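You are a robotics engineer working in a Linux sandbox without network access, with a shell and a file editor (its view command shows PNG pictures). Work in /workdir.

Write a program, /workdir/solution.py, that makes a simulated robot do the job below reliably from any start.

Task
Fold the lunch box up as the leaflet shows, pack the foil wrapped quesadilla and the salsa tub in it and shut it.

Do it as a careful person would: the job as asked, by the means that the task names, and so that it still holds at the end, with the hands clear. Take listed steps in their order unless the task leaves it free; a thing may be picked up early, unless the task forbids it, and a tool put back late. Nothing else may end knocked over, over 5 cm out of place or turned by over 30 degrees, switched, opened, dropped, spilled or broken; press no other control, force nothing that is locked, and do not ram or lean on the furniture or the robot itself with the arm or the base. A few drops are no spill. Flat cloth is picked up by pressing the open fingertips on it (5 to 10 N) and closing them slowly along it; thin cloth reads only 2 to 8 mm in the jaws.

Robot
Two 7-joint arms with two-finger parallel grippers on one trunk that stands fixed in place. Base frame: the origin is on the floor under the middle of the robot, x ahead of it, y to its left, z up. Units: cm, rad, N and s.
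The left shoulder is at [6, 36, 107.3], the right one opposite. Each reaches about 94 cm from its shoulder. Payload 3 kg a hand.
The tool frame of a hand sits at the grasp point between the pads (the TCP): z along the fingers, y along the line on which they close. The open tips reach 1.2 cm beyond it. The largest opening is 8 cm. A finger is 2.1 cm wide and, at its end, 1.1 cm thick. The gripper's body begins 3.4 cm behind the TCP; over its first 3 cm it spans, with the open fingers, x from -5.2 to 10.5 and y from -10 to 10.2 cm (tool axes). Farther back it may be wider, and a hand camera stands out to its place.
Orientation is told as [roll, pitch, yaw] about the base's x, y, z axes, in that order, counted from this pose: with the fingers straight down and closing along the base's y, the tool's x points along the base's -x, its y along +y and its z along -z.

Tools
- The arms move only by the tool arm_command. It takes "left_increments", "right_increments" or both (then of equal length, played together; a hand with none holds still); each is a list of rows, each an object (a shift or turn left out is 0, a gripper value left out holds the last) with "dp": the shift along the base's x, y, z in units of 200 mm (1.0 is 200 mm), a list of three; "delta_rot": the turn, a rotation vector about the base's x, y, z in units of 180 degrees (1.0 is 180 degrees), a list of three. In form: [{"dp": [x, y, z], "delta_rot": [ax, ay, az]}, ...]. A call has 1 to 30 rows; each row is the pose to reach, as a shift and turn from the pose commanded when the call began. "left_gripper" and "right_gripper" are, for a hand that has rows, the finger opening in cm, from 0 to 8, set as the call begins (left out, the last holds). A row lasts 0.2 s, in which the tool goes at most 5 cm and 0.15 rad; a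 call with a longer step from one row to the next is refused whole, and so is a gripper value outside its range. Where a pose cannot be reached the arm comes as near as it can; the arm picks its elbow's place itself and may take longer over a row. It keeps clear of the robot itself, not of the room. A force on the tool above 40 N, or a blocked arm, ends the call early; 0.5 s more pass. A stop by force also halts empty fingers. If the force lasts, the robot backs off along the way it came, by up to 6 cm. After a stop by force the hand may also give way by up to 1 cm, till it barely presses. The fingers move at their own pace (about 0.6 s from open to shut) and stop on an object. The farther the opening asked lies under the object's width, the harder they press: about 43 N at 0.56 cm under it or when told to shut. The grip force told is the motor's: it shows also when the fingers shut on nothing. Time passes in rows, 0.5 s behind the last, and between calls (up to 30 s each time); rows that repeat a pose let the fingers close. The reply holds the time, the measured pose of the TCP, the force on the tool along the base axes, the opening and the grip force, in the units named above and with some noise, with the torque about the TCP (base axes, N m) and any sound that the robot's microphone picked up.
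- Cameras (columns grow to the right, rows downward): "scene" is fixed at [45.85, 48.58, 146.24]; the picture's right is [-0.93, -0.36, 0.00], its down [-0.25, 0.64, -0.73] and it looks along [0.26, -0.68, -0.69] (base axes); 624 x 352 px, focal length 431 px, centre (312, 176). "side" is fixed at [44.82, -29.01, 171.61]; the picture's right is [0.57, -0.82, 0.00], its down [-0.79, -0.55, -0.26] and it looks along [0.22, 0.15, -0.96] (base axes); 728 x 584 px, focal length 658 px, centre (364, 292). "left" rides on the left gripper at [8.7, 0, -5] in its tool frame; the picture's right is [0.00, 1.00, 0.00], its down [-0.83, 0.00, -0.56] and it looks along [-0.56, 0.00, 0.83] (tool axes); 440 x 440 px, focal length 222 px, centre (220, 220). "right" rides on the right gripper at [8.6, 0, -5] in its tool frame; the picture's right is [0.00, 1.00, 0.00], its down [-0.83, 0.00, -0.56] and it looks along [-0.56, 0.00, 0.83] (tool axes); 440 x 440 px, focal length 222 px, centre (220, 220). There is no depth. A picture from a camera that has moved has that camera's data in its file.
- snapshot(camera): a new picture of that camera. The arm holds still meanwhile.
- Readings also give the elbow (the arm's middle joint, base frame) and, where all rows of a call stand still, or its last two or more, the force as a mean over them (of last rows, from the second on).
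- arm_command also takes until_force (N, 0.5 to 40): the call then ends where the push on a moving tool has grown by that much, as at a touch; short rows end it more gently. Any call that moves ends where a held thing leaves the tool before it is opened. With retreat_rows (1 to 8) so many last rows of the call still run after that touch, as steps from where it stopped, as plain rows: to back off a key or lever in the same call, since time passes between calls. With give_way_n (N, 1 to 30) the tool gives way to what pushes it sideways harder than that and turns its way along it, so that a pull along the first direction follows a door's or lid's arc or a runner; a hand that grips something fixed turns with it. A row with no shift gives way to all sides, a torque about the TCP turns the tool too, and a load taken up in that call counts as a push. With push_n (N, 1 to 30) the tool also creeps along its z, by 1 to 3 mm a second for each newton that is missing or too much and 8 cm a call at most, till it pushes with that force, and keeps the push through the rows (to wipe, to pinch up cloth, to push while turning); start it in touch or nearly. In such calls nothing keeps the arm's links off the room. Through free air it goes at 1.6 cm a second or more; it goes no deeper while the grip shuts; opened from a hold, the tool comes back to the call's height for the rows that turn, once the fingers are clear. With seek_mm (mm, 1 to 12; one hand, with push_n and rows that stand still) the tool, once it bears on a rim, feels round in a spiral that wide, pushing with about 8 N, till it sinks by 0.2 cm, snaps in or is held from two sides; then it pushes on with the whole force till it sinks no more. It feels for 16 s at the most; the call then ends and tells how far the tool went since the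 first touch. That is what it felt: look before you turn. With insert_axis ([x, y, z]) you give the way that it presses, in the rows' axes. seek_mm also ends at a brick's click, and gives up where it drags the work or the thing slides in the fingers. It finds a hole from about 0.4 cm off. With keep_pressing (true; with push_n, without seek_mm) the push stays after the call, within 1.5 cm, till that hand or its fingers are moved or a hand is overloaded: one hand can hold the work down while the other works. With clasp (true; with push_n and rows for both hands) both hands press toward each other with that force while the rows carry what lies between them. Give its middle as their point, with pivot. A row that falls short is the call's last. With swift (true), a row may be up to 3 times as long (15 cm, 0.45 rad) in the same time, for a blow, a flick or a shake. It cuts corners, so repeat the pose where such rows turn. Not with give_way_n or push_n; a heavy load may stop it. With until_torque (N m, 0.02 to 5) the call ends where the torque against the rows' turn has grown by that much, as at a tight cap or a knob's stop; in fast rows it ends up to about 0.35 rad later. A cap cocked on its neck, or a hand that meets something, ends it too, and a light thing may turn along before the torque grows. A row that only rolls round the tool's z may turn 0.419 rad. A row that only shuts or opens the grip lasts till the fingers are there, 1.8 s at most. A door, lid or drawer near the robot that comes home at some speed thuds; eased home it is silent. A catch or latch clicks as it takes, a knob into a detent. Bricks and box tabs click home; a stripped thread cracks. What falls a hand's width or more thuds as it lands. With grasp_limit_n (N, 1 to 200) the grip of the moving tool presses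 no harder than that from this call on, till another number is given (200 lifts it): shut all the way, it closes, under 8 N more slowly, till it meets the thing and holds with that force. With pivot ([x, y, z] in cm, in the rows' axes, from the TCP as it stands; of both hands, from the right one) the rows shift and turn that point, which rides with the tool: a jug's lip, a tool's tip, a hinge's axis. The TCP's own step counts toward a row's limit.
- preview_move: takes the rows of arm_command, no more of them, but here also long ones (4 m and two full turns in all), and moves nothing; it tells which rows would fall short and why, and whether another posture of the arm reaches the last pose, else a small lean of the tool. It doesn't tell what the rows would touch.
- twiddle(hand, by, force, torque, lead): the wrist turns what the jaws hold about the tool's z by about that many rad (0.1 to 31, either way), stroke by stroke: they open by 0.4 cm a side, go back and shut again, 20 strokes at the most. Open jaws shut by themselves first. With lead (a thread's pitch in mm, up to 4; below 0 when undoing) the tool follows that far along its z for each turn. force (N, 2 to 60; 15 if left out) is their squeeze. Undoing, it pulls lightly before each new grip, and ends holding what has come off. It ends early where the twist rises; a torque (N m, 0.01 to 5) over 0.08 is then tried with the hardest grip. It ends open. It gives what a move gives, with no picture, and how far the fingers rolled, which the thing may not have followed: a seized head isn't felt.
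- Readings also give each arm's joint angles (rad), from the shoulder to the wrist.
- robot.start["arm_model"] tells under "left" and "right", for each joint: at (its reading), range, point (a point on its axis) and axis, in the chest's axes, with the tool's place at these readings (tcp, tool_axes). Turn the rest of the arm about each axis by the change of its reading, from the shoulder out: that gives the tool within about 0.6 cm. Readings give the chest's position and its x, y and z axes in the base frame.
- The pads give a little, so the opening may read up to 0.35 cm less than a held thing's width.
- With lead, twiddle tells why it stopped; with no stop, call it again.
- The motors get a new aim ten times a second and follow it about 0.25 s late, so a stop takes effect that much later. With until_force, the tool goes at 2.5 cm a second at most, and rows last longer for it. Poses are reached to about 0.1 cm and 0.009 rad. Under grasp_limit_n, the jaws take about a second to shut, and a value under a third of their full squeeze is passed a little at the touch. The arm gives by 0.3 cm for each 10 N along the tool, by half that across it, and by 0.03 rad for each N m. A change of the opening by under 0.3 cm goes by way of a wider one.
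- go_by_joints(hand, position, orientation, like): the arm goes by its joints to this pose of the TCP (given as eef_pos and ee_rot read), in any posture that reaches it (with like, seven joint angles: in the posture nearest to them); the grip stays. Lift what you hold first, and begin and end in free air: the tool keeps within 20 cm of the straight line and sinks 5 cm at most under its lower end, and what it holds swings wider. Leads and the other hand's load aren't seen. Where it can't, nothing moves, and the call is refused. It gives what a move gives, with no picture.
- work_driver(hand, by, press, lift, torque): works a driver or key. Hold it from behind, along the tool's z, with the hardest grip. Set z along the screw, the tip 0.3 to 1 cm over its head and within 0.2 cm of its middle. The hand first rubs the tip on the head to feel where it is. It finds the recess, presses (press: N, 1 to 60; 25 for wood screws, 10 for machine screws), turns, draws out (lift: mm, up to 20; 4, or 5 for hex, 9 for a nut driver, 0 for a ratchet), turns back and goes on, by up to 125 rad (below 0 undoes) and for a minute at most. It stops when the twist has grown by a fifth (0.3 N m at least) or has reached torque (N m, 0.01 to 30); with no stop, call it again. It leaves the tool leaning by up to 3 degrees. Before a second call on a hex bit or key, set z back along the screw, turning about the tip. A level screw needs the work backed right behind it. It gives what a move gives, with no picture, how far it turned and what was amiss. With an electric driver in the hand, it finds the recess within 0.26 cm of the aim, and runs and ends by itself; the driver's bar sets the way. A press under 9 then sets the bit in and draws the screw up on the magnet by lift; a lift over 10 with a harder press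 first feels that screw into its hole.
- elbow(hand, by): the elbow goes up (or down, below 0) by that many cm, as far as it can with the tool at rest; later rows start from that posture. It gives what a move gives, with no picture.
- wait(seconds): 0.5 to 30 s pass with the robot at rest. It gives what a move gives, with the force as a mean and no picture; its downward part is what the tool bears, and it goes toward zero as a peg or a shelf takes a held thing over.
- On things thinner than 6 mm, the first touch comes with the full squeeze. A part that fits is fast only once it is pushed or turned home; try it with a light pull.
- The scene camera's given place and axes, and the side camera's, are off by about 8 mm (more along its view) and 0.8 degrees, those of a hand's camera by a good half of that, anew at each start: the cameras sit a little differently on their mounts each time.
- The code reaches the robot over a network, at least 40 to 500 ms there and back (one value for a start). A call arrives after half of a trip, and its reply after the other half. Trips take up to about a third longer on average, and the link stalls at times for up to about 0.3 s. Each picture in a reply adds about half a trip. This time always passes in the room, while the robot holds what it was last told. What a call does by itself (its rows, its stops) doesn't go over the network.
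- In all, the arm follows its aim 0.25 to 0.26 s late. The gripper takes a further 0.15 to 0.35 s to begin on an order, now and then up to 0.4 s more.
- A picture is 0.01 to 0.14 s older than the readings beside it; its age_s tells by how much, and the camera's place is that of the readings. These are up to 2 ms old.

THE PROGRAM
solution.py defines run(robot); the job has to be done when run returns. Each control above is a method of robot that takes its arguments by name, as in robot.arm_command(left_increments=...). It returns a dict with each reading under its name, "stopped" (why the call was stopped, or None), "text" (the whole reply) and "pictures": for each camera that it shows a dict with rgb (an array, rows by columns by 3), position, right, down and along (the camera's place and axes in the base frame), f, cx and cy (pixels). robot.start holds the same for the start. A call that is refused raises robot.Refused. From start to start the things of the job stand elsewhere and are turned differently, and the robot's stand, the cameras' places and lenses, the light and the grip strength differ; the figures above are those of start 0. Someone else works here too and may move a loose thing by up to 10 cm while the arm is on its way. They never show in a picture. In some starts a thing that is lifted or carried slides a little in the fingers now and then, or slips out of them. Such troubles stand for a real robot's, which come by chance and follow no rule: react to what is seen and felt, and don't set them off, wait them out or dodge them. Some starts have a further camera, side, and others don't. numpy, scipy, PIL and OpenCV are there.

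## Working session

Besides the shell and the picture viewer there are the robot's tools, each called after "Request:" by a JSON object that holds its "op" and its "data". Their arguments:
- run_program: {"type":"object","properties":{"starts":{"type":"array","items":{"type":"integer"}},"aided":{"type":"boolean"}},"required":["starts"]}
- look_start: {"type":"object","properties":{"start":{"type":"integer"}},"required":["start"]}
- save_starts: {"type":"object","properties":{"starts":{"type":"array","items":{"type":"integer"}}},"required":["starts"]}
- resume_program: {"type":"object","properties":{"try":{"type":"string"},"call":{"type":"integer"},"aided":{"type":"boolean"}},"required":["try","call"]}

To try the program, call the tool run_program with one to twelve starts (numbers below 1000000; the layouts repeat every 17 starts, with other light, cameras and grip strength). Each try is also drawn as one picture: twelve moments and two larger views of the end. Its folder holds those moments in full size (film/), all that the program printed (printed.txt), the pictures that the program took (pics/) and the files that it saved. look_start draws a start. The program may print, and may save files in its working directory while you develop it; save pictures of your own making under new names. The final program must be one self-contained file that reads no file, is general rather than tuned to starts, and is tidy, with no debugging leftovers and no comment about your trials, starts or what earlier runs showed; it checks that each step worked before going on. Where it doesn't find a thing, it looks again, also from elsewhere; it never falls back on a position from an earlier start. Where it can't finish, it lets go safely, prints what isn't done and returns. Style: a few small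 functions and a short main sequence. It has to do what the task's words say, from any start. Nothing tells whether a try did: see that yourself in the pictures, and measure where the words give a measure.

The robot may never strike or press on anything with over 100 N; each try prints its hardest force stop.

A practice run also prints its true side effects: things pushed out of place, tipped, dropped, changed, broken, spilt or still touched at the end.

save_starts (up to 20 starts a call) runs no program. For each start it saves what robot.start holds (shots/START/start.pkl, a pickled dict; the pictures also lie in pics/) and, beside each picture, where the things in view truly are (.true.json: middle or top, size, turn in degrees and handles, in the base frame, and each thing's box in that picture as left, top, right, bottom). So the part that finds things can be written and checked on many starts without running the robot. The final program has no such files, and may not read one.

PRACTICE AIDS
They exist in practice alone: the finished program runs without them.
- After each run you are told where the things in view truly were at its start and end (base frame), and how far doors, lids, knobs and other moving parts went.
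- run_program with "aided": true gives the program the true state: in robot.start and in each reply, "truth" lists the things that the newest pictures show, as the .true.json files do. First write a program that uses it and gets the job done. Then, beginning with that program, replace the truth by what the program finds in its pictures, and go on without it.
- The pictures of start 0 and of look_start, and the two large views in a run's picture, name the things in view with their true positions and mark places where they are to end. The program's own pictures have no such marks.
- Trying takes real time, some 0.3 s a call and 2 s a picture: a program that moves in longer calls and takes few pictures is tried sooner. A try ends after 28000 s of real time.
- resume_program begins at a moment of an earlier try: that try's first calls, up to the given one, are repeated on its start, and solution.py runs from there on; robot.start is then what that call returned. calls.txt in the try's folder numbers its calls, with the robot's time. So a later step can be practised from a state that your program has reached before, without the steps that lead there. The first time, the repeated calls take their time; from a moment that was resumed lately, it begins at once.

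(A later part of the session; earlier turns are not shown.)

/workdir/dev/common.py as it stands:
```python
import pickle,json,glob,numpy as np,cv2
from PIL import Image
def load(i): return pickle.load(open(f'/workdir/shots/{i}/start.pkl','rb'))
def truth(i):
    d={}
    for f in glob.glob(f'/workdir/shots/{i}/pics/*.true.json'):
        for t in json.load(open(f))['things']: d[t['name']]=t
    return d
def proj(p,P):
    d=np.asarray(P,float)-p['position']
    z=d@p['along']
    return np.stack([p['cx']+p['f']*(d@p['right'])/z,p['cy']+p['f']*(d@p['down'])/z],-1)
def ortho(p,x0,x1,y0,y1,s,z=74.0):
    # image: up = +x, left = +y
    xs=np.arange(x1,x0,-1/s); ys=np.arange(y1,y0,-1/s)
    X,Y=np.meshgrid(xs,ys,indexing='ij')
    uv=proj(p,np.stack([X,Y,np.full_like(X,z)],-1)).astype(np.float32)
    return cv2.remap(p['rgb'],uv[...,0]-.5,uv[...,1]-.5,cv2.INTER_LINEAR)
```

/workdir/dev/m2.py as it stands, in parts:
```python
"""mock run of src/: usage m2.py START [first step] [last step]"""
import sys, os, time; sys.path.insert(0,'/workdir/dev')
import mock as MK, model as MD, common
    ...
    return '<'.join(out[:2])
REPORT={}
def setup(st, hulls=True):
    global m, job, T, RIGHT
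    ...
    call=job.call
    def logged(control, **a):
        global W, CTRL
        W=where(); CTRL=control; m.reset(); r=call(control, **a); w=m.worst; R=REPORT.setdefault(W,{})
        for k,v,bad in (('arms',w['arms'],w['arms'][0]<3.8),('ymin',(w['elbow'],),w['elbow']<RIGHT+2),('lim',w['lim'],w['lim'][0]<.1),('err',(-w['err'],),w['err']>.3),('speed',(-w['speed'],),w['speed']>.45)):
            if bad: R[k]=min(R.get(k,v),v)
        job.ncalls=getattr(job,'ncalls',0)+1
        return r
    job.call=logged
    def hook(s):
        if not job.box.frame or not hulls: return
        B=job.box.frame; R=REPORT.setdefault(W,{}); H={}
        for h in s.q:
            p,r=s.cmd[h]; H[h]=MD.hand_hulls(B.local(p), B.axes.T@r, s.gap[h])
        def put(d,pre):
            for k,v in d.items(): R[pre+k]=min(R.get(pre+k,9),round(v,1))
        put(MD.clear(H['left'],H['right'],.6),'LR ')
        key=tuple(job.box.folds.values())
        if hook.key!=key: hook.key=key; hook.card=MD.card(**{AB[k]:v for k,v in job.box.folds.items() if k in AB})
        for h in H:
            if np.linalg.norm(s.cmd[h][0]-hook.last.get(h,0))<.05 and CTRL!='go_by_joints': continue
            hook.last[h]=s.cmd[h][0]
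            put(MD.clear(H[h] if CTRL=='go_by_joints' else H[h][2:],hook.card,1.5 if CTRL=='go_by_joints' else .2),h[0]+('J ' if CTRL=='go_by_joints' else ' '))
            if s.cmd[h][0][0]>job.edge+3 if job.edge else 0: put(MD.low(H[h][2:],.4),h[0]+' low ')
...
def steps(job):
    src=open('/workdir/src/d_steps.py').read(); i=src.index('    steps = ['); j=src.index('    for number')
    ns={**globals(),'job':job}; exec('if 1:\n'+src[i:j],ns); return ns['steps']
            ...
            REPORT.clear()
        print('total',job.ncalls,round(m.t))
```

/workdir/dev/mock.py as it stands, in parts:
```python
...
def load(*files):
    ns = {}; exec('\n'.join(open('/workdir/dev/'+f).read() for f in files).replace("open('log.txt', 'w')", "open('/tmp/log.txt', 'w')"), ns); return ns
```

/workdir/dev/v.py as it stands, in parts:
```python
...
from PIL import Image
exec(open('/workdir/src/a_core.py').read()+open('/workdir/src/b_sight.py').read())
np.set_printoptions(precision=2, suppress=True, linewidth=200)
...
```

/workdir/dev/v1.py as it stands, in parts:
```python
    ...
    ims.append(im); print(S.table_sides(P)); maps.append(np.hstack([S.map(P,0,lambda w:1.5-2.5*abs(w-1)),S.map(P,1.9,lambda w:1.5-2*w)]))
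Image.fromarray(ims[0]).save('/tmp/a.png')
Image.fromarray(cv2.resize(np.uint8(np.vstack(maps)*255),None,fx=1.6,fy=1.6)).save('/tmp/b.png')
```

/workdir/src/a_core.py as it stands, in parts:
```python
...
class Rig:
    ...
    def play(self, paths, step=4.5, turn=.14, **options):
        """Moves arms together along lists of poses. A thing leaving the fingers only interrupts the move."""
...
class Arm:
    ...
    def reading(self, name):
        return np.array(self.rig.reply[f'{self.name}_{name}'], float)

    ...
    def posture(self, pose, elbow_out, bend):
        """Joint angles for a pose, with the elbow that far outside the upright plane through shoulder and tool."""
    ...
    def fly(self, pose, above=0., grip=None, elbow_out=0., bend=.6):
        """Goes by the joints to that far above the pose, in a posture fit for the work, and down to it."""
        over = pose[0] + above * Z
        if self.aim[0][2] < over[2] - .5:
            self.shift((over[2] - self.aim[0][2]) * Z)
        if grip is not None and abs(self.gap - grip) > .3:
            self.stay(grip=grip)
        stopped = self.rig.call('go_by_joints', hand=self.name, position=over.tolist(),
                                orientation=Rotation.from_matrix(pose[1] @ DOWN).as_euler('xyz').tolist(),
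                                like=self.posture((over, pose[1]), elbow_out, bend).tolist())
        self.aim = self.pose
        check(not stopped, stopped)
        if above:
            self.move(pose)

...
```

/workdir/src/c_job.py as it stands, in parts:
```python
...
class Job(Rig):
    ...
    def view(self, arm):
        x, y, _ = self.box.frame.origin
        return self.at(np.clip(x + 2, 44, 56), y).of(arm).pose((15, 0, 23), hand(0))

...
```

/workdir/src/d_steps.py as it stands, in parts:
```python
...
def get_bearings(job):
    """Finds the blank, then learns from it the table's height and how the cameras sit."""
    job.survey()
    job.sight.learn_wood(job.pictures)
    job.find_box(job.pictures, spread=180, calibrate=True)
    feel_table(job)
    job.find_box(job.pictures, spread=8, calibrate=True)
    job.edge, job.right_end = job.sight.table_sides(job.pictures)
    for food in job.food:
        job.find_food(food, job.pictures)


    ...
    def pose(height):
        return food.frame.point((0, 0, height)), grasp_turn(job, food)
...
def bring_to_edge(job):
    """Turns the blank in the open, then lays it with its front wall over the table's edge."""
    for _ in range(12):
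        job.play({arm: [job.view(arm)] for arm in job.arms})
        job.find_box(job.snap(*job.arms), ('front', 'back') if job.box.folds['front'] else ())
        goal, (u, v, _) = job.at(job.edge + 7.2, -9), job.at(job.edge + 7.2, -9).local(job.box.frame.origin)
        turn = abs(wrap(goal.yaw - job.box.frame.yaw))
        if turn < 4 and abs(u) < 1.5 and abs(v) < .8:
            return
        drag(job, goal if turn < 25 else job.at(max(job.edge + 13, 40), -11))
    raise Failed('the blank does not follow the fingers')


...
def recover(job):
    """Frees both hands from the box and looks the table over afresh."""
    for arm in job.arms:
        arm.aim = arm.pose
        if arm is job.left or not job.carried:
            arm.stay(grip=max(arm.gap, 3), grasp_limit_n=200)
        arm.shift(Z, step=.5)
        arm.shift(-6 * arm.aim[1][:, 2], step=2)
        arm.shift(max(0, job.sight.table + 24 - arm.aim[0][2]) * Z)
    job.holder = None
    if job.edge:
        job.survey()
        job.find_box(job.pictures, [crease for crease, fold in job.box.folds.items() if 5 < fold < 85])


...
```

```bash
cd /workdir && python3 - <<'E'
s=open('dev/m2.py').read()
s=s.replace("""            if np.linalg.norm(s.cmd[h][0]-hook.last.get(h,0))<.05 and CTRL!='go_by_joints': continue
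""","""            if np.linalg.norm(s.cmd[h][0]-hook.last.get(h,0))<.05: continue
""")
s=s.replace("""        job.ncalls=getattr(job,'ncalls',0)+1
""","""        job.ncalls=getattr(job,'ncalls',0)+1
        if VERB and m.hook and control!='snapshot':
            print('      ',W,control[:2],*[f'{h[0]} {m.cmd[h][0]} q{m.q[h]}' for h in m.q if h+'_increments' in a or a.get('hand')==h], w['arms'][0], w['elbow'])
""")
s=s.replace("REPORT={}\n","REPORT={}; VERB=os.environ.get('V')\nArm.gap=property(lambda a: 4.3 if a.side>0 and a.rig.carried else max(.25,float(a.reading('finger_gap'))))\n")
s=s.replace("w['elbow']<RIGHT+2","w['elbow']<RIGHT+.5 and not (m.cmd['right'][0][1]-12.1<w['elbow'])")
s=s.replace("print('total',","print('right end',RIGHT,'total',")
s=s.replace("    job.call=logged\n","    job.call=logged\n    type(job).clicks=property(lambda s:2,lambda s,v:None)\n")
open('dev/m2.py','w').write(s)
E
python3 -c "
import pickle,numpy as np
S=pickle.load(open('shots/14/start.pkl','rb')); print(np.round(S['arm_model']['left']['range'],2).tolist()); print(np.round(S['arm_model']['right']['range'],2).tolist())"
V=1 python3 dev/m2.py 14 3 4 | cut -c1-220; sed -n 1,200p dev/s2.py | grep -n "def pin" -A14
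```

```text
[[-2.86, 2.86], [-1.73, 1.73], [-2.86, 2.86], [0.1, 3.04], [-2.86, 2.86], [-0.58, 3.12], [-3.65, 2.08]]
[[-2.86, 2.86], [-1.73, 1.73], [-2.86, 2.86], [0.1, 3.04], [-2.86, 2.86], [-0.58, 3.12], [-3.65, 2.08]]
       bring_to_edge:3<raise_front:3 ar l [48.8  8.  98.2] q[ 0.7  0.  -0.1  2.3  0.   0.8 -1. ] r [ 48.8 -22.   98.2] q[ 0.6 -0.2 -0.2  2.5 -0.1  0.8 -1.2] 18.1 -51.3
       drag:21<bring_to_edge:9 ar l [51.2  5.  83.2] q[ 0.7  0.4 -0.1  2.2  0.1  0.5 -0.7] r [ 56.8 -14.8  83.2] q[ 0.6  0.4 -0.2  2.2  0.1  0.5 -1.5] 5.9 -45.9
       drag:22<bring_to_edge:9 ar l [51.2  5.  75.9] q[ 0.7  0.6 -0.1  2.2  0.1  0.4 -0.7] r [ 56.8 -14.8  75.9] q[ 0.5  0.6 -0.1  2.2  0.2  0.4 -1.6] 5.5 -37.3
       drag:23<bring_to_edge:9 ar l [51.2  5.  75.9] q[ 0.7  0.6 -0.1  2.2  0.1  0.4 -0.7] r [ 56.8 -14.8  75.9] q[ 0.5  0.6 -0.1  2.2  0.2  0.4 -1.6] 5.5 -35.9
       drag:25<bring_to_edge:9 ar l [36.8  0.3 75.9] q[ 0.8  0.5  0.   2.4 -0.   0.2 -0.8] r [ 35.4 -20.3  75.9] q[ 0.6  0.3  0.   2.9  0.4 -0.  -1.3] 5.6 -37.4
       drag:28<bring_to_edge:9 ar l [36.8  0.3 83.9] q[ 0.8  0.2  0.   2.5 -0.   0.4 -0.8] r [ 35.4 -20.3  83.9] q[ 1.  -0.1 -0.5  2.9 -0.1  0.3 -0.9] 8.5 -45.6
       bring_to_edge:3<raise_front:3 ar l [44.   6.  98.2] q[ 0.7 -0.1 -0.1  2.4 -0.   0.8 -0.9] r [ 44.  -24.   98.2] q[ 0.9 -0.4 -0.6  2.7 -0.3  0.8 -1.1] 12.9 -54.3
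       lift_front:9<raise_front:4 ar l [44.   6.  98.2] q[ 0.7 -0.1 -0.1  2.4 -0.   0.8 -0.9] 19.9 -54.3
       lift_front:9<raise_front:4 go l [21.5 -2.7 85.5] q[-0.1  0.2  1.2  2.7 -1.3  0.4  0.7] 10.8 -54.3
       lift_front:9<raise_front:4 ar l [21.5 -2.7 79.5] q[ 0.1  0.5  0.9  2.6 -1.7  0.5  1. ] 15.8 -54.3
       lift_front:10<raise_front:4 ar r [ 44.  -24.   98.2] q[ 0.9 -0.4 -0.6  2.7 -0.3  0.8 -1.1] 15.8 -54.3
       lift_front:10<raise_front:4 go r [ 38.  -15.1  83.3] q[-0.7  0.2  1.1  2.8 -0.4  0.2 -0.8] 6.8 -51.2
       lift_front:10<raise_front:4 ar r [ 38.  -15.1  79.3] q[-0.3  0.3  0.6  2.7 -0.7  0.1 -0.6] 9.6 -46.9
       lift_front:11<raise_front:4 ar r [ 38.  -15.1  76.1] q[-0.   0.4  0.3  2.7 -0.8  0.  -0.4] 9.3 -45.0
       lift_front:12<raise_front:4 ar l [25.8 -2.7 75. ] q[ 0.1  0.7  0.8  2.5 -1.9  0.6  1. ] 7.5 -45.0
       lift_front:13<raise_front:4 ar r [ 38.  -15.1  75.1] q[ 0.1  0.4  0.3  2.7 -0.9  0.  -0.4] 7.5 -44.9
       lift_front:13<raise_front:4 ar r [ 38.  -15.1  74.7] q[ 0.1  0.5  0.2  2.7 -0.9  0.  -0.4] 7.6 -43.8
       lift_front:13<raise_front:4 ar r [ 38.  -15.1  74.3] q[ 0.1  0.5  0.2  2.7 -0.9 -0.  -0.4] 7.5 -43.4
       lift_front:13<raise_front:4 ar r [ 38.  -15.1  73.9] q[ 0.1  0.5  0.2  2.7 -0.9 -0.  -0.4] 7.4 -43.0
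       lift_front:17<raise_front:4 ar l [29.  -2.7 78.6] q[ 0.1  0.5  0.8  2.5 -1.7  0.5  0.8] 6.1 -43.0
       lift_front:19<raise_front:4 ar l [28.  -2.7 78.4] q[ 0.1  0.5  0.8  2.5 -1.7  0.5  0.8] 6.4 -43.0
       lift_front:19<raise_front:4 ar l [26.8 -2.7 78. ] q[ 0.1  0.6  0.8  2.5 -1.7  0.5  0.9] 6.8 -43.0
       lift_front:19<raise_front:4 ar l [26.  -2.7 77.8] q[ 0.1  0.6  0.8  2.5 -1.8  0.5  0.9] 7.1 -43.0
       lift_off:1<raise_front:9 ar r [ 38.  -15.1  75.5] q[ 0.   0.4  0.3  2.7 -0.9  0.  -0.4] 7.1 -44.5
       raise_front:10 ar r [ 41.1 -20.4  77. ] q[-0.1  0.5  0.5  2.4 -0.1  0.8  0.4] 8.2 -48.9
       stand_on:1<raise_front:11 ar r [ 41.1 -20.4  76.3] q[-0.1  0.5  0.4  2.4 -0.1  0.8  0.4] 9.1 -47.0
       stand_on:2<raise_front:11 ar r [ 41.1 -20.4  75.5] q[-0.1  0.5  0.4  2.4 -0.1  0.8  0.4] 9.1 -47.0
       stand_on:2<raise_front:11 ar r [ 41.1 -20.4  75.1] q[-0.1  0.5  0.4  2.4 -0.1  0.8  0.4] 9.3 -47.0
       stand_on:2<raise_front:11 ar r [ 41.1 -20.4  74.7] q[-0.1  0.5  0.4  2.4 -0.1  0.8  0.4] 9.4 -47.0
       stand_on:2<raise_front:11 ar r [ 41.1 -20.4  74.3] q[-0.1  0.5  0.4  2.4 -0.1  0.8  0.4] 9.4 -47.0
       raise_front:12 ar l [26.7 -2.7 81.4] q[ 0.1  0.4  0.9  2.6 -1.7  0.5  0.9] 6.4 -47.0
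       lift_off:1<raise_front:13 ar r [ 41.1 -20.4  75.9] q[-0.1  0.5  0.4  2.4 -0.1  0.8  0.4] 10.4 -47.0
       raise_front:14 ar r [ 53.3 -20.4  89.5] q[-0.2  0.4  0.5  2.  -0.   1.3  0.3] 10.6 -47.4
       raise_front:15 ar l [27.4 -2.7 78.4] q[-0.1  0.6  0.9  2.5 -1.3  0.4  0.4] 17.1 -47.4
       raise_front:16 ar l [27.4 -2.7 78.1] q[-0.1  0.6  0.9  2.5 -1.3  0.4  0.4] 17.0 -47.4
       raise_front:17 ar l [27.4 -2.7 78.1] q[-0.1  0.6  0.9  2.5 -1.3  0.4  0.4] 17.0 -47.4
       grip_card:1<raise_front:18 ar l [27.4 -2.7 78.1] q[-0.1  0.6  0.9  2.5 -1.3  0.4  0.4] 17.0 -47.4
       raise_front:19 ar l [26.2 -2.7 77.9] q[ 0.3  0.5  0.7  2.5 -1.7  0.4  0.9] 12.0 -47.4
       raise_front:20 ar l [26.2 -2.7 77.9] q[ 0.3  0.5  0.7  2.5 -1.7  0.4  0.9] 19.7 -47.4
       raise_front:20 ar l [24.4 -1.9 83.5] q[ 0.2  0.2  0.8  2.6 -1.4  0.3  0.8] 20.4 -47.4
       look:3<raise_front:21 ar r [ 53.3 -20.4  98.2] q[-0.2  0.3  0.5  1.9  0.   1.5  0.3] 22.2 -47.2
       look:3<raise_front:21 go r [ 44.  -24.   98.2] q[ 0.3 -0.3 -0.   2.7 -0.   0.8 -1.3] 14.9 -48.4
14 3 raise_front 47 calls 72 s
    bring_to_edge:3<raise_front:3 lim=0.07 r 4; ymin=-54.3;
    lift_front:9<raise_front:4 ymin=-54.3;
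    lift_front:10<raise_front:4 ymin=-54.3; speed=-0.53;
       raise_back:11 ar l [24.4 -1.9 86.3] q[ 0.1  0.1  0.9  2.7 -1.2  0.3  0.5] 16.1 -48.4
       raise_back:11 ar l [24.4 -1.9 86.3] q[ 0.1  0.1  0.9  2.7 -1.2  0.3  0.5] 16.1 -48.4
       raise_back:11 go l [32.7  8.2 86.3] q[ 2.  -0.1 -1.3  2.8 -0.1  0.3 -0.7] 16.0 -48.4
       raise_back:11 ar l [32.7  8.2 79.3] q[ 2.8 -0.4 -2.3  2.7 -1.2  0.2  0. ] 22.9 -48.4
       stand_on:1<raise_back:12 ar l [32.7  8.2 76.1] q[ 2.8 -0.6 -2.4  2.6 -1.5  0.3  0.2] 25.8 -48.4
       stand_on:2<raise_back:12 ar l [32.7  8.2 75.2] q[ 2.9 -0.6 -2.4  2.6 -1.5  0.3  0.3] 25.9 -48.4
       stand_on:2<raise_back:12 ar l [32.7  8.2 74.8] q[ 2.9 -0.7 -2.4  2.6 -1.5  0.3  0.3] 26.5 -48.4
       stand_on:2<raise_back:12 ar l [32.7  8.2 74.4] q[ 2.9 -0.7 -2.4  2.6 -1.6  0.3  0.3] 26.7 -48.4
       stand_on:2<raise_back:12 ar l [32.7  8.2 74. ] q[ 2.9 -0.7 -2.4  2.6 -1.6  0.3  0.3] 26.9 -48.4
       raise_back:14 ar r [ 44.  -24.   98.2] q[ 0.3 -0.3 -0.   2.7 -0.   0.8 -1.3] 26.9 -48.4
       raise_back:14 go r [ 64.  -24.   94.2] q[ 0.2  0.3 -0.   2.   0.   0.8 -1.4] 26.8 -47.7
       raise_back:15 go r [ 60.5 -12.5  89. ] q[ 0.4  0.5 -0.1  1.8  0.2  1.2  0.3] 20.3 -43.8
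       raise_back:15 ar r [ 60.5 -12.5  84. ] q[ 0.4  0.6 -0.1  1.8  0.2  1.1  0.3] 20.3 -38.0
       raise_back:16 ar r [ 58.1 -12.5  77.4] q[ 0.4  0.7 -0.   1.8  0.2  1.   0.2] 17.9 -37.2
       raise_back:17 ar r [ 30.2 -12.5  82.8] q[0.6 0.1 0.1 2.7 0.4 0.6 0.4] 5.7 -43.5
       raise_back:19 ar r [ 29.5 -12.5  81.8] q[0.6 0.1 0.1 2.7 0.4 0.6 0.4] 5.6 -39.8
       raise_back:20 ar r [ 49.2 -12.5  95.7] q[ 0.5  0.2 -0.1  2.1  0.2  1.2  0.4] 5.7 -43.5
       lift_off:1<raise_back:21 ar l [32.7  8.2 75.6] q[ 2.8 -0.6 -2.4  2.6 -1.5  0.3  0.3] 15.7 -41.6
       lift_off:3<raise_back:21 ar l [32.7  8.2 84.6] q[ 2.3 -0.4 -1.8  2.8 -0.9  0.3 -0.2] 15.1 -41.6
       look:3<raise_back:22 ar r [ 49.2 -12.5  98.2] q[ 0.5  0.1 -0.1  2.1  0.2  1.2  0.4] 15.3 -42.1
       look:3<raise_back:22 go r [ 44.  -24.   98.2] q[ 0.3 -0.3 -0.   2.7 -0.   0.8 -1.3] 15.0 -48.4
14 4 raise_back 22 calls 34 s
    raise_back:11 lim=0.04 l 1; speed=-0.86;
    stand_on:1<raise_back:12 lim=0.01 l 1;
    stand_on:2<raise_back:12 lim=0.0 l 1;
    raise_back:14 lim=0.0 l 1;
    raise_back:15 lim=0.0 l 1;
    raise_back:16 lim=0.0 l 1;
    raise_back:17 lim=0.0 l 1;
    raise_back:19 lim=0.0 l 1;
    raise_back:20 lim=0.0 l 1;
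    lift_off:1<raise_back:21 lim=0.01 l 1;
right end -53 total 119 164
43:def pin(g, h, B, P=20, inward=0):
44-    H = hand(180, -8)
45-    fly(g, h, stand(B, -17, 0, 4, H), inward, 7, 6); exact(g, h, stand(B, -17, 0, .8, H)); press(g, h, P)
46-def tip_arc(B, v0, k, u, steps, H):
47-    """closed fingertips over the crease at v0 whose flap lies toward k; steps: (angle, radius)"""
48-    return [B.pose((u, v0+k*(r*cosd(a)+.15*sind(a)), .15+r*sind(a)-.15*cosd(a)), H, (-k*np.sign(H[1, 0]), 0, 1.2)) for a, r in steps]
49-def lid_over(g, B, u=3.5):
50-    H = hand(270, 20)
51-    def edge(a, o, back=0):
52-        return B.pose(np.array([u, 5.27+back+19.7*cosd(a), .15+19.7*sind(a)])+o*H[:, 2], H, (-np.sign(H[1, 0]), 0, 1.2))
53-    a0 = int(g.truth['lunch box back wall']['now'])
54-    o0 = min(4, 19.7*sind(a0)-1.5); ov = lambda a: np.interp(a, (a0, 70), (o0, 2))
55-    fly(g, 'right', edge(a0, -3, 1.5), 0, 5, 0); g.move(right=edge(a0, o0, 1.5))
56-    g.move(right=[edge(a, ov(a)) for a in range(a0, 56, 5)], step=2.5); g.log('lid 55', B=B)
57-    g.move(right=[edge(a, ov(a)) for a in range(60, 71, 5)], step=2.5); g.log('lid 70', B=B)
```

```bash
cd /workdir && grep -n "def joints_to" -B22 -A22 dev/lib.py | cut -c1-220; sed -n 1,42p dev/s2.py | cut -c1-220; grep -n "pin" runs/052_start14/log.txt | cut -c1-300
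```

```text
162-    return g.robot.preview_move(**a)['text']
163-def feasible(g, L, Rr):
164-    """each hand comes in from its own side"""
165-    t = preview(g, left=[(L[0]+[0, 20, 8], L[1]), (L[0]+[0, 20, 8], L[1]), L], right=[(Rr[0]+[0, -10, 8], Rr[1]), Rr, Rr])
166-    return t
167-
168-def chain(g, h, q):
169-    """tool place, tool axes, Jacobian and elbow for these joint angles"""
170-    m = g.robot.start['arm_model'][h]; R = np.eye(3); t = np.array(g.robot.start['chest position'], float); A = []; P = []
171-    for a, p, d in zip(np.array(m['axis']), np.array(m['point']), q-m['at']):
172-        A.append(R @ a); P.append(R @ p+t); r = rot(a, np.degrees(d)); t = t+R @ (p-r @ p); R = R @ r
173-    tcp = R @ m['tcp']+t; A = np.array(A)
174-    return tcp, R @ np.array(m['tool_axes']).T, np.c_[np.cross(A, tcp-P), 20*A].T, P[3]
175-def posture(g, h, pose, inward=0., bend=.6):
176-    """joint angles for a pose with the elbow up, or that many cm toward the other arm"""
177-    p, R = pose; k = 1 if h == 'left' else -1; lo, hi = np.array(g.robot.start['arm_model'][h]['range']).T
178-    az = np.arctan2(p[1]-36*k, p[0]-6); q7 = (k*(np.arctan2(R[1, 0], R[0, 0])-az)+np.pi+3.93) % (2*np.pi)-3.93
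179-    q0 = np.array([-k*az, .3, 0, 2.2, 0, bend, q7]); side = k*np.array([np.sin(az), -np.cos(az), 0])
180-    def cost(q):
181-        tcp, axes, _, elbow = chain(g, h, q)
182-        return np.r_[tcp-p, 20*Rot.from_matrix(axes @ R.T).as_rotvec(), .2*((elbow-[6, 36*k, 0]) @ side-inward), .05*(q-q0)]
183-    return least_squares(cost, np.clip(q0, lo+.1, hi-.1), bounds=(lo+.05, hi-.05), xtol=1e-4, ftol=1e-4).x
184:def joints_to(g, h, pose, inward=0.):
185-    like = posture(g, h, pose, *np.atleast_1d(inward))
186-    g.r = g.robot.go_by_joints(hand=h, position=pose[0].tolist(), orientation=Rot.from_matrix(pose[1] @ DOWN).as_euler('xyz').tolist(), like=like.tolist())
187-    g.n += 1; g.note(g.r); sync(g, h)
188-    if g.r['stopped'] or np.abs(like-g.r[h+'_joint angles']).max() > .2: say('   J', h, np.array(g.r[h+'_joint angles']), 'like', like, g.r['stopped'])
189-def margin(g, h, pose, d):
190-    """how far this pose can be shifted along d before the robot objects"""
191-    rows = [(pose[0]+np.asarray(d, float)*k, pose[1]) for k in range(0, 12)]
192-    t = preview(g, **{h: rows}); i = t.find('row'); say('   margin', t[i:i+130].replace('\n', ' ') if 'short' in t else 'all ok')
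193-def fly(g, h, pose, inward=0., up=12, grip=None):
194-    """up, by joints to above the pose, and down to it"""
195-    top = pose[0][2]+up; p, R = g.cmd[h]
196-    if p[2] < top-.5: g.move(**{h: (np.r_[p[:2], top], R)})
197-    if grip is not None and abs(g.r[h+'_finger_gap']-grip) > .3: hold(g, h, 2, grip=grip)
198-    joints_to(g, h, (np.r_[pose[0][:2], top], pose[1]), inward)
199-    if up: g.move(**{h: pose})
def pad_path(C, L, gap, steps):
    """steps: (flap angle, outward roll, overlap, bite)"""
    out = []
    for a, ro, o, bite in steps:
        r = L-bite
        if a < 90-ro: x, w = r*cosd(a)+.15*sind(a)-o*sind(ro), .15+r*sind(a)-.15*cosd(a)-o*cosd(ro)
        else: x, w = (r-o)*cosd(a)+.15*sind(a), .15+(r-o)*sind(a)-.15*cosd(a)
        out.append(C.pose(x, w, -ro, gap/2))
    return out
def wall_grip(B, u, fold, tilt=0., depth=2.2, cam=180, lean=None):
    lean = LEAN if lean is None else lean
    """closed fingers on the front wall; the floor may be tipped up about the back crease"""
    c = np.array([u, 5.27-10.54*cosd(tilt), .15+10.54*sind(tilt)]); a = fold+tilt
    return B.pose(c+(4.93-depth)*np.array([0, -cosd(a), sind(a)]), rot(X, 90-a) @ hand(cam, lean))
def reseat(g, h, pose):
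    g.move(**{h: [pose]*2}, grip=1.0); exact(g, h, pose); g.move(**{h: [pose]*2}, grip=0)
U0, LEAN, IN = -6.1, -8, -7
def front_up(g, ro=17, G=7, L=4.93):
    B = truebox(g); C = Crease(B, (U0, -5.27), (0, -1), 180); C.R0 = hand(180, LEAN); H = hand(0, -6)
    fly(g, 'left', C.pose(L+1.5, 4, -ro, G/2), IN, 6, G); fly(g, 'right', stand(B, 6, 5.8, 4, H), -7, 4, 8)
    exact(g, 'right', stand(B, 6, 5.8, 0.8, H))
    exact(g, 'left', pad_path(C, L, G, [(0, ro, 1.2, -1.5), (0, ro, 1.2, -.6), (0, ro, 1.2, .4)]), step=0.5)
    press(g, 'right', 26); g.log('held', B=B)
    B = B.moved(0, .5); C = Crease(B, (U0, -5.27), (0, -1), 180); C.R0 = hand(180, LEAN)
    g.move(left=pad_path(C, L, G, [(a, ro, np.interp(a, (25, 60), (1.2, 2.2)), np.interp(a, (0, 12, 40), (0, .2, .1))) for a in (3, 7, 12, 18, 25, 32, 39, 46, 53, 60, 67)]), step=1.0); g.log('up', B=B)
    for gap in (4.5, 2, 0):
        g.move(left=pad_path(C, L, max(gap, .3), [(69, ro, 2.2, 0)]), grip=gap)
    g.log('gripped', B=B); return B
def tip_floor(g, B):
    H = hand(270, 30)
    shift(g, 'right', Z*1.6, step=.5); g.move(right=[stand(B, 11.4, 12, 3, hand(0)), stand(B, 11.4, 12, 3, H), stand(B, 11.4, 7.8, 1.5, H)])
    exact(g, 'right', stand(B, 11.4, 7.8, .8, H)); press(g, 'right', 14)
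    g.move(left=[wall_grip(B, U0, 69-t, t) for t in range(0, 69, 4)], step=1.5); g.log('tipped', B=B)
    g.move(left=[wall_grip(B, U0, 69-t, t) for t in range(60, 19, -5)], step=1.5)
    shift(g, 'right', Z*1.6, step=.5); g.move(right=[stand(B, 11.4, 10, 8, H), stand(B, 11.4, 20, 14, H)])
    g.move(left=[wall_grip(B, U0, a, t) for a, t in ((65, 5), (80, 2.5), (88, 2))]); reseat(g, 'left', wall_grip(B, U0, 90)); g.log('seated', B=B)
    g.move(left=[wall_grip(B, U0, a) for a in (95, 100, 105, 110, 114, 118)], step=1.5); g.log('swung', B=B)
    g.move(left=[wall_grip(B, U0, a) for a in range(112, 71, -8)]); let_go(g, 'left')
def carry(g, h, d):
    p, R = g.cmd[h]; g.move(**{h: [(p+Z*.3, R), (p+d+Z*.3, R), (p+d, R)]}, step=2.5)
def let_go(g, h, up=6, gap=2.5):
    g.move(**{h: [g.cmd[h]]*2}, grip=gap); shift(g, h, -g.cmd[h][1][:, 2]*up)
10:[47] pinned: l[-17.36 0.27 1.59] F[0.9 -2.5 19.8] g5.99 e[-0.13 0.47 0.66] 0.3d r[11.59 20.76 15.11] F[-0.1 -1.0 -0.2] g7.97 e[-0.02 0.05 -0.38] 0.3d | BW=23? FW=58 RBE=1? RLW=1 @31.6,-9.4,-92
```

```bash
cd /workdir && python3 - <<'E'
s=open('src/a_core.py').read()
s=s.replace("like=self.posture((over, pose[1]), elbow_out, bend).tolist())","like=self.posture(pose, elbow_out, bend).tolist())")
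open('src/a_core.py','w').write(s)
s=open('src/d_steps.py').read()
s=s.replace("""        job.play({arm: [job.view(arm)] for arm in job.arms})
""","""        for arm in job.arms:
            arm.fly(job.view(arm))
""")
open('src/d_steps.py','w').write(s)
E
python3 dev/m2.py 14 | cut -c1-260
```

```text
14 0 get_bearings 21 calls 28 s
14 1 set_aside 14 calls 15 s
14 2 set_aside 15 calls 16 s
    set_aside:15 lim=0.06 r 4;
    put:6<set_aside:16 lim=0.07 r 4;
    set_aside:17 lim=0.05 r 4;
14 3 raise_front 52 calls 79 s
    bring_to_edge:4<raise_front:3 lim=0.05 r 4; ymin=-53.5;
    lift_front:10<raise_front:4 arms=3.4 fork fork;
14 4 raise_back 22 calls 34 s
14 5 fold_right_ears 33 calls 56 s
    look:3<fold_right_ears:6 ymin=-53.9;
    fold_ear:5<fold_right_ears:7 lim=0.04 r 6;
    fold_ear:6<fold_right_ears:7 lim=0.01 r 6;
    fold_ear:7<fold_right_ears:7 lim=0.0 r 6;
    fold_ear:9<fold_right_ears:7 lim=0.01 r 6;
14 6 crease_right_flap 15 calls 24 s
    look:3<hold_box:21 ymin=-58.7; speed=-0.66;
    crease_flap:13<crease_right_flap:2 lim=0.07 l 6;
    crease_flap:14<crease_right_flap:2 lim=0.07 l 6;
    crease_flap:15<crease_right_flap:2 lim=0.07 l 6;
    crease_flap:17<crease_right_flap:2 lim=0.07 l 6;
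    crease_flap:20<crease_right_flap:2 lim=0.03 l 6;
    crease_flap:22<crease_right_flap:2 lim=0.03 l 6;
    crease_flap:23<crease_right_flap:2 lim=0.09 l 6;
    look:3<crease_flap:24 ymin=-52.7;
14 7 fold_left_ears 29 calls 43 s
    hold_box:8<fold_left_ears:2 lim=0.0 l 6; speed=-0.5;
    start_back_ear:6<fold_left_ears:4 LR body/bbox=-1.2; LR body/body=-0.9; LR body/l7=-0.2; arms=-2.1 hand l7; lim=0.01 l 6;
    fold_ear:7<fold_left_ears:5 arms=3.6 hand l7;
    fold_ear:9<fold_left_ears:5 arms=3.6 hand l7;
14 8 lock_right_side 30 calls 43 s
    lock_right_side:8 lJ f-/LLW=1.1;
    lock_right_side:10 l body/LLW=-0.0;
    roll_in:13<lock_right_side:16 r body/RIW=-0.7;
    roll_in:14<lock_right_side:16 r body/RIW=-1.6;
    lock_right_side:18 l body/LLW=-0.2;
    click_home:4<lock_right_side:20 r body/RIW=-2.1;
14 9 crease_left_flap 40 calls 63 s
    hold_box:9<crease_left_flap:2 rJ body/TF=-1.3; rJ body/LID=-0.1; rJ body/RLW=-0.2;
    fold_ear:5<crease_left_flap:3 lJ f+/LLW=1.3; lJ f-/LLW=1.0;
    fold_ear:7<crease_left_flap:3 l bbox/LLW=-0.2; l bbox/LID=-0.1;
    crease_flap:22<crease_left_flap:5 l body/LLW=0.1;
14 10 lock_left_side 17 calls 24 s
    roll_in:13<lock_left_side:3 l body/LIW=-0.7;
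    roll_in:14<lock_left_side:3 l body/LIW=-1.6;
    click_home:4<lock_left_side:5 l body/LIW=-2.1;
14 11 place_box 21 calls 26 s
    look:3<hold_box:5 arms=2.8 hand fork;
    hold_box:9<place_box:3 lJ body/TF=-0.7; lJ body/LID=0.3; lJ body/LLW=0.3;
    hold_box:15<place_box:3 l body/LID=-1.0; l body/TF=-0.0; l cam/LWT=-1.0; l cam/LIW=-0.8; l cam/LFE=-1.0; l cam/LBE=0.1; l cam/LOW=-0.9; l stalk/LWT=-0.0; l body/LLW=-0.9;
14 12 pack 15 calls 18 s
14 13 pack 16 calls 19 s
    pick:11<pack:2 lim=0.05 r 4;
    pick:15<pack:2 lim=0.06 r 4;
    pick:20<pack:2 lim=0.05 r 4;
14 14 fold_wings 23 calls 36 s
    fold_wing:6<fold_wings:7 r body/RLW=-1.4;
    fold_wing:7<fold_wings:7 r body/RLW=-1.8; r bbox/RLW=-0.4;
    fold_wing:6<fold_wings:10 l body/LLW=-1.4;
    fold_wing:7<fold_wings:10 l body/LLW=-1.8; l bbox/LLW=-0.4;
14 15 shut_lid 22 calls 31 s
    shut_lid:7 r body/TF=-1.6; r bbox/TF=-0.1;
    shut_lid:18 r body/TF=-2.7; r body/LID=-1.5;
    lift_off:1<shut_lid:19 r body/LID=-1.5; r body/TF=-2.6;
    lift_off:3<shut_lid:19 r body/LID=-0.2; r body/TF=-0.4;
right end -53 total 385 555
```

```bash
cd /workdir && cat > /tmp/o.py <<'E'
import sys; sys.path.insert(0,'/workdir/dev')
from common import *
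ims=[]
for st in (7,14,16,2,6,8,9,12):
    S=load(st); p=S['pictures'].get('side') or S['pictures']['scene']
    im=ortho(p,20,90,-70,30,3.6).copy()
    for x in range(30,90,10): cv2.line(im,(0,int((90-x)*3.6)),(360,int((90-x)*3.6)),(0,255,0),1); cv2.putText(im,str(x),(0,int((90-x)*3.6)-2),0,.35,(0,255,0))
    for y in range(-60,30,20): cv2.line(im,(int((30-y)*3.6),0),(int((30-y)*3.6),252),(0,255,0),1); cv2.putText(im,str(y),(int((30-y)*3.6),248),0,.35,(0,255,0))
    cv2.putText(im,f"{st} {'side' if 'side' in S['pictures'] else 'scene'}",(100,14),0,.5,(255,0,0),2)
    ims.append(im)
Image.fromarray(np.vstack([np.hstack(ims[:4]),np.hstack(ims[4:])])).save('/tmp/a.png')
E
python3 /tmp/o.py
```

```text
(no output)
```

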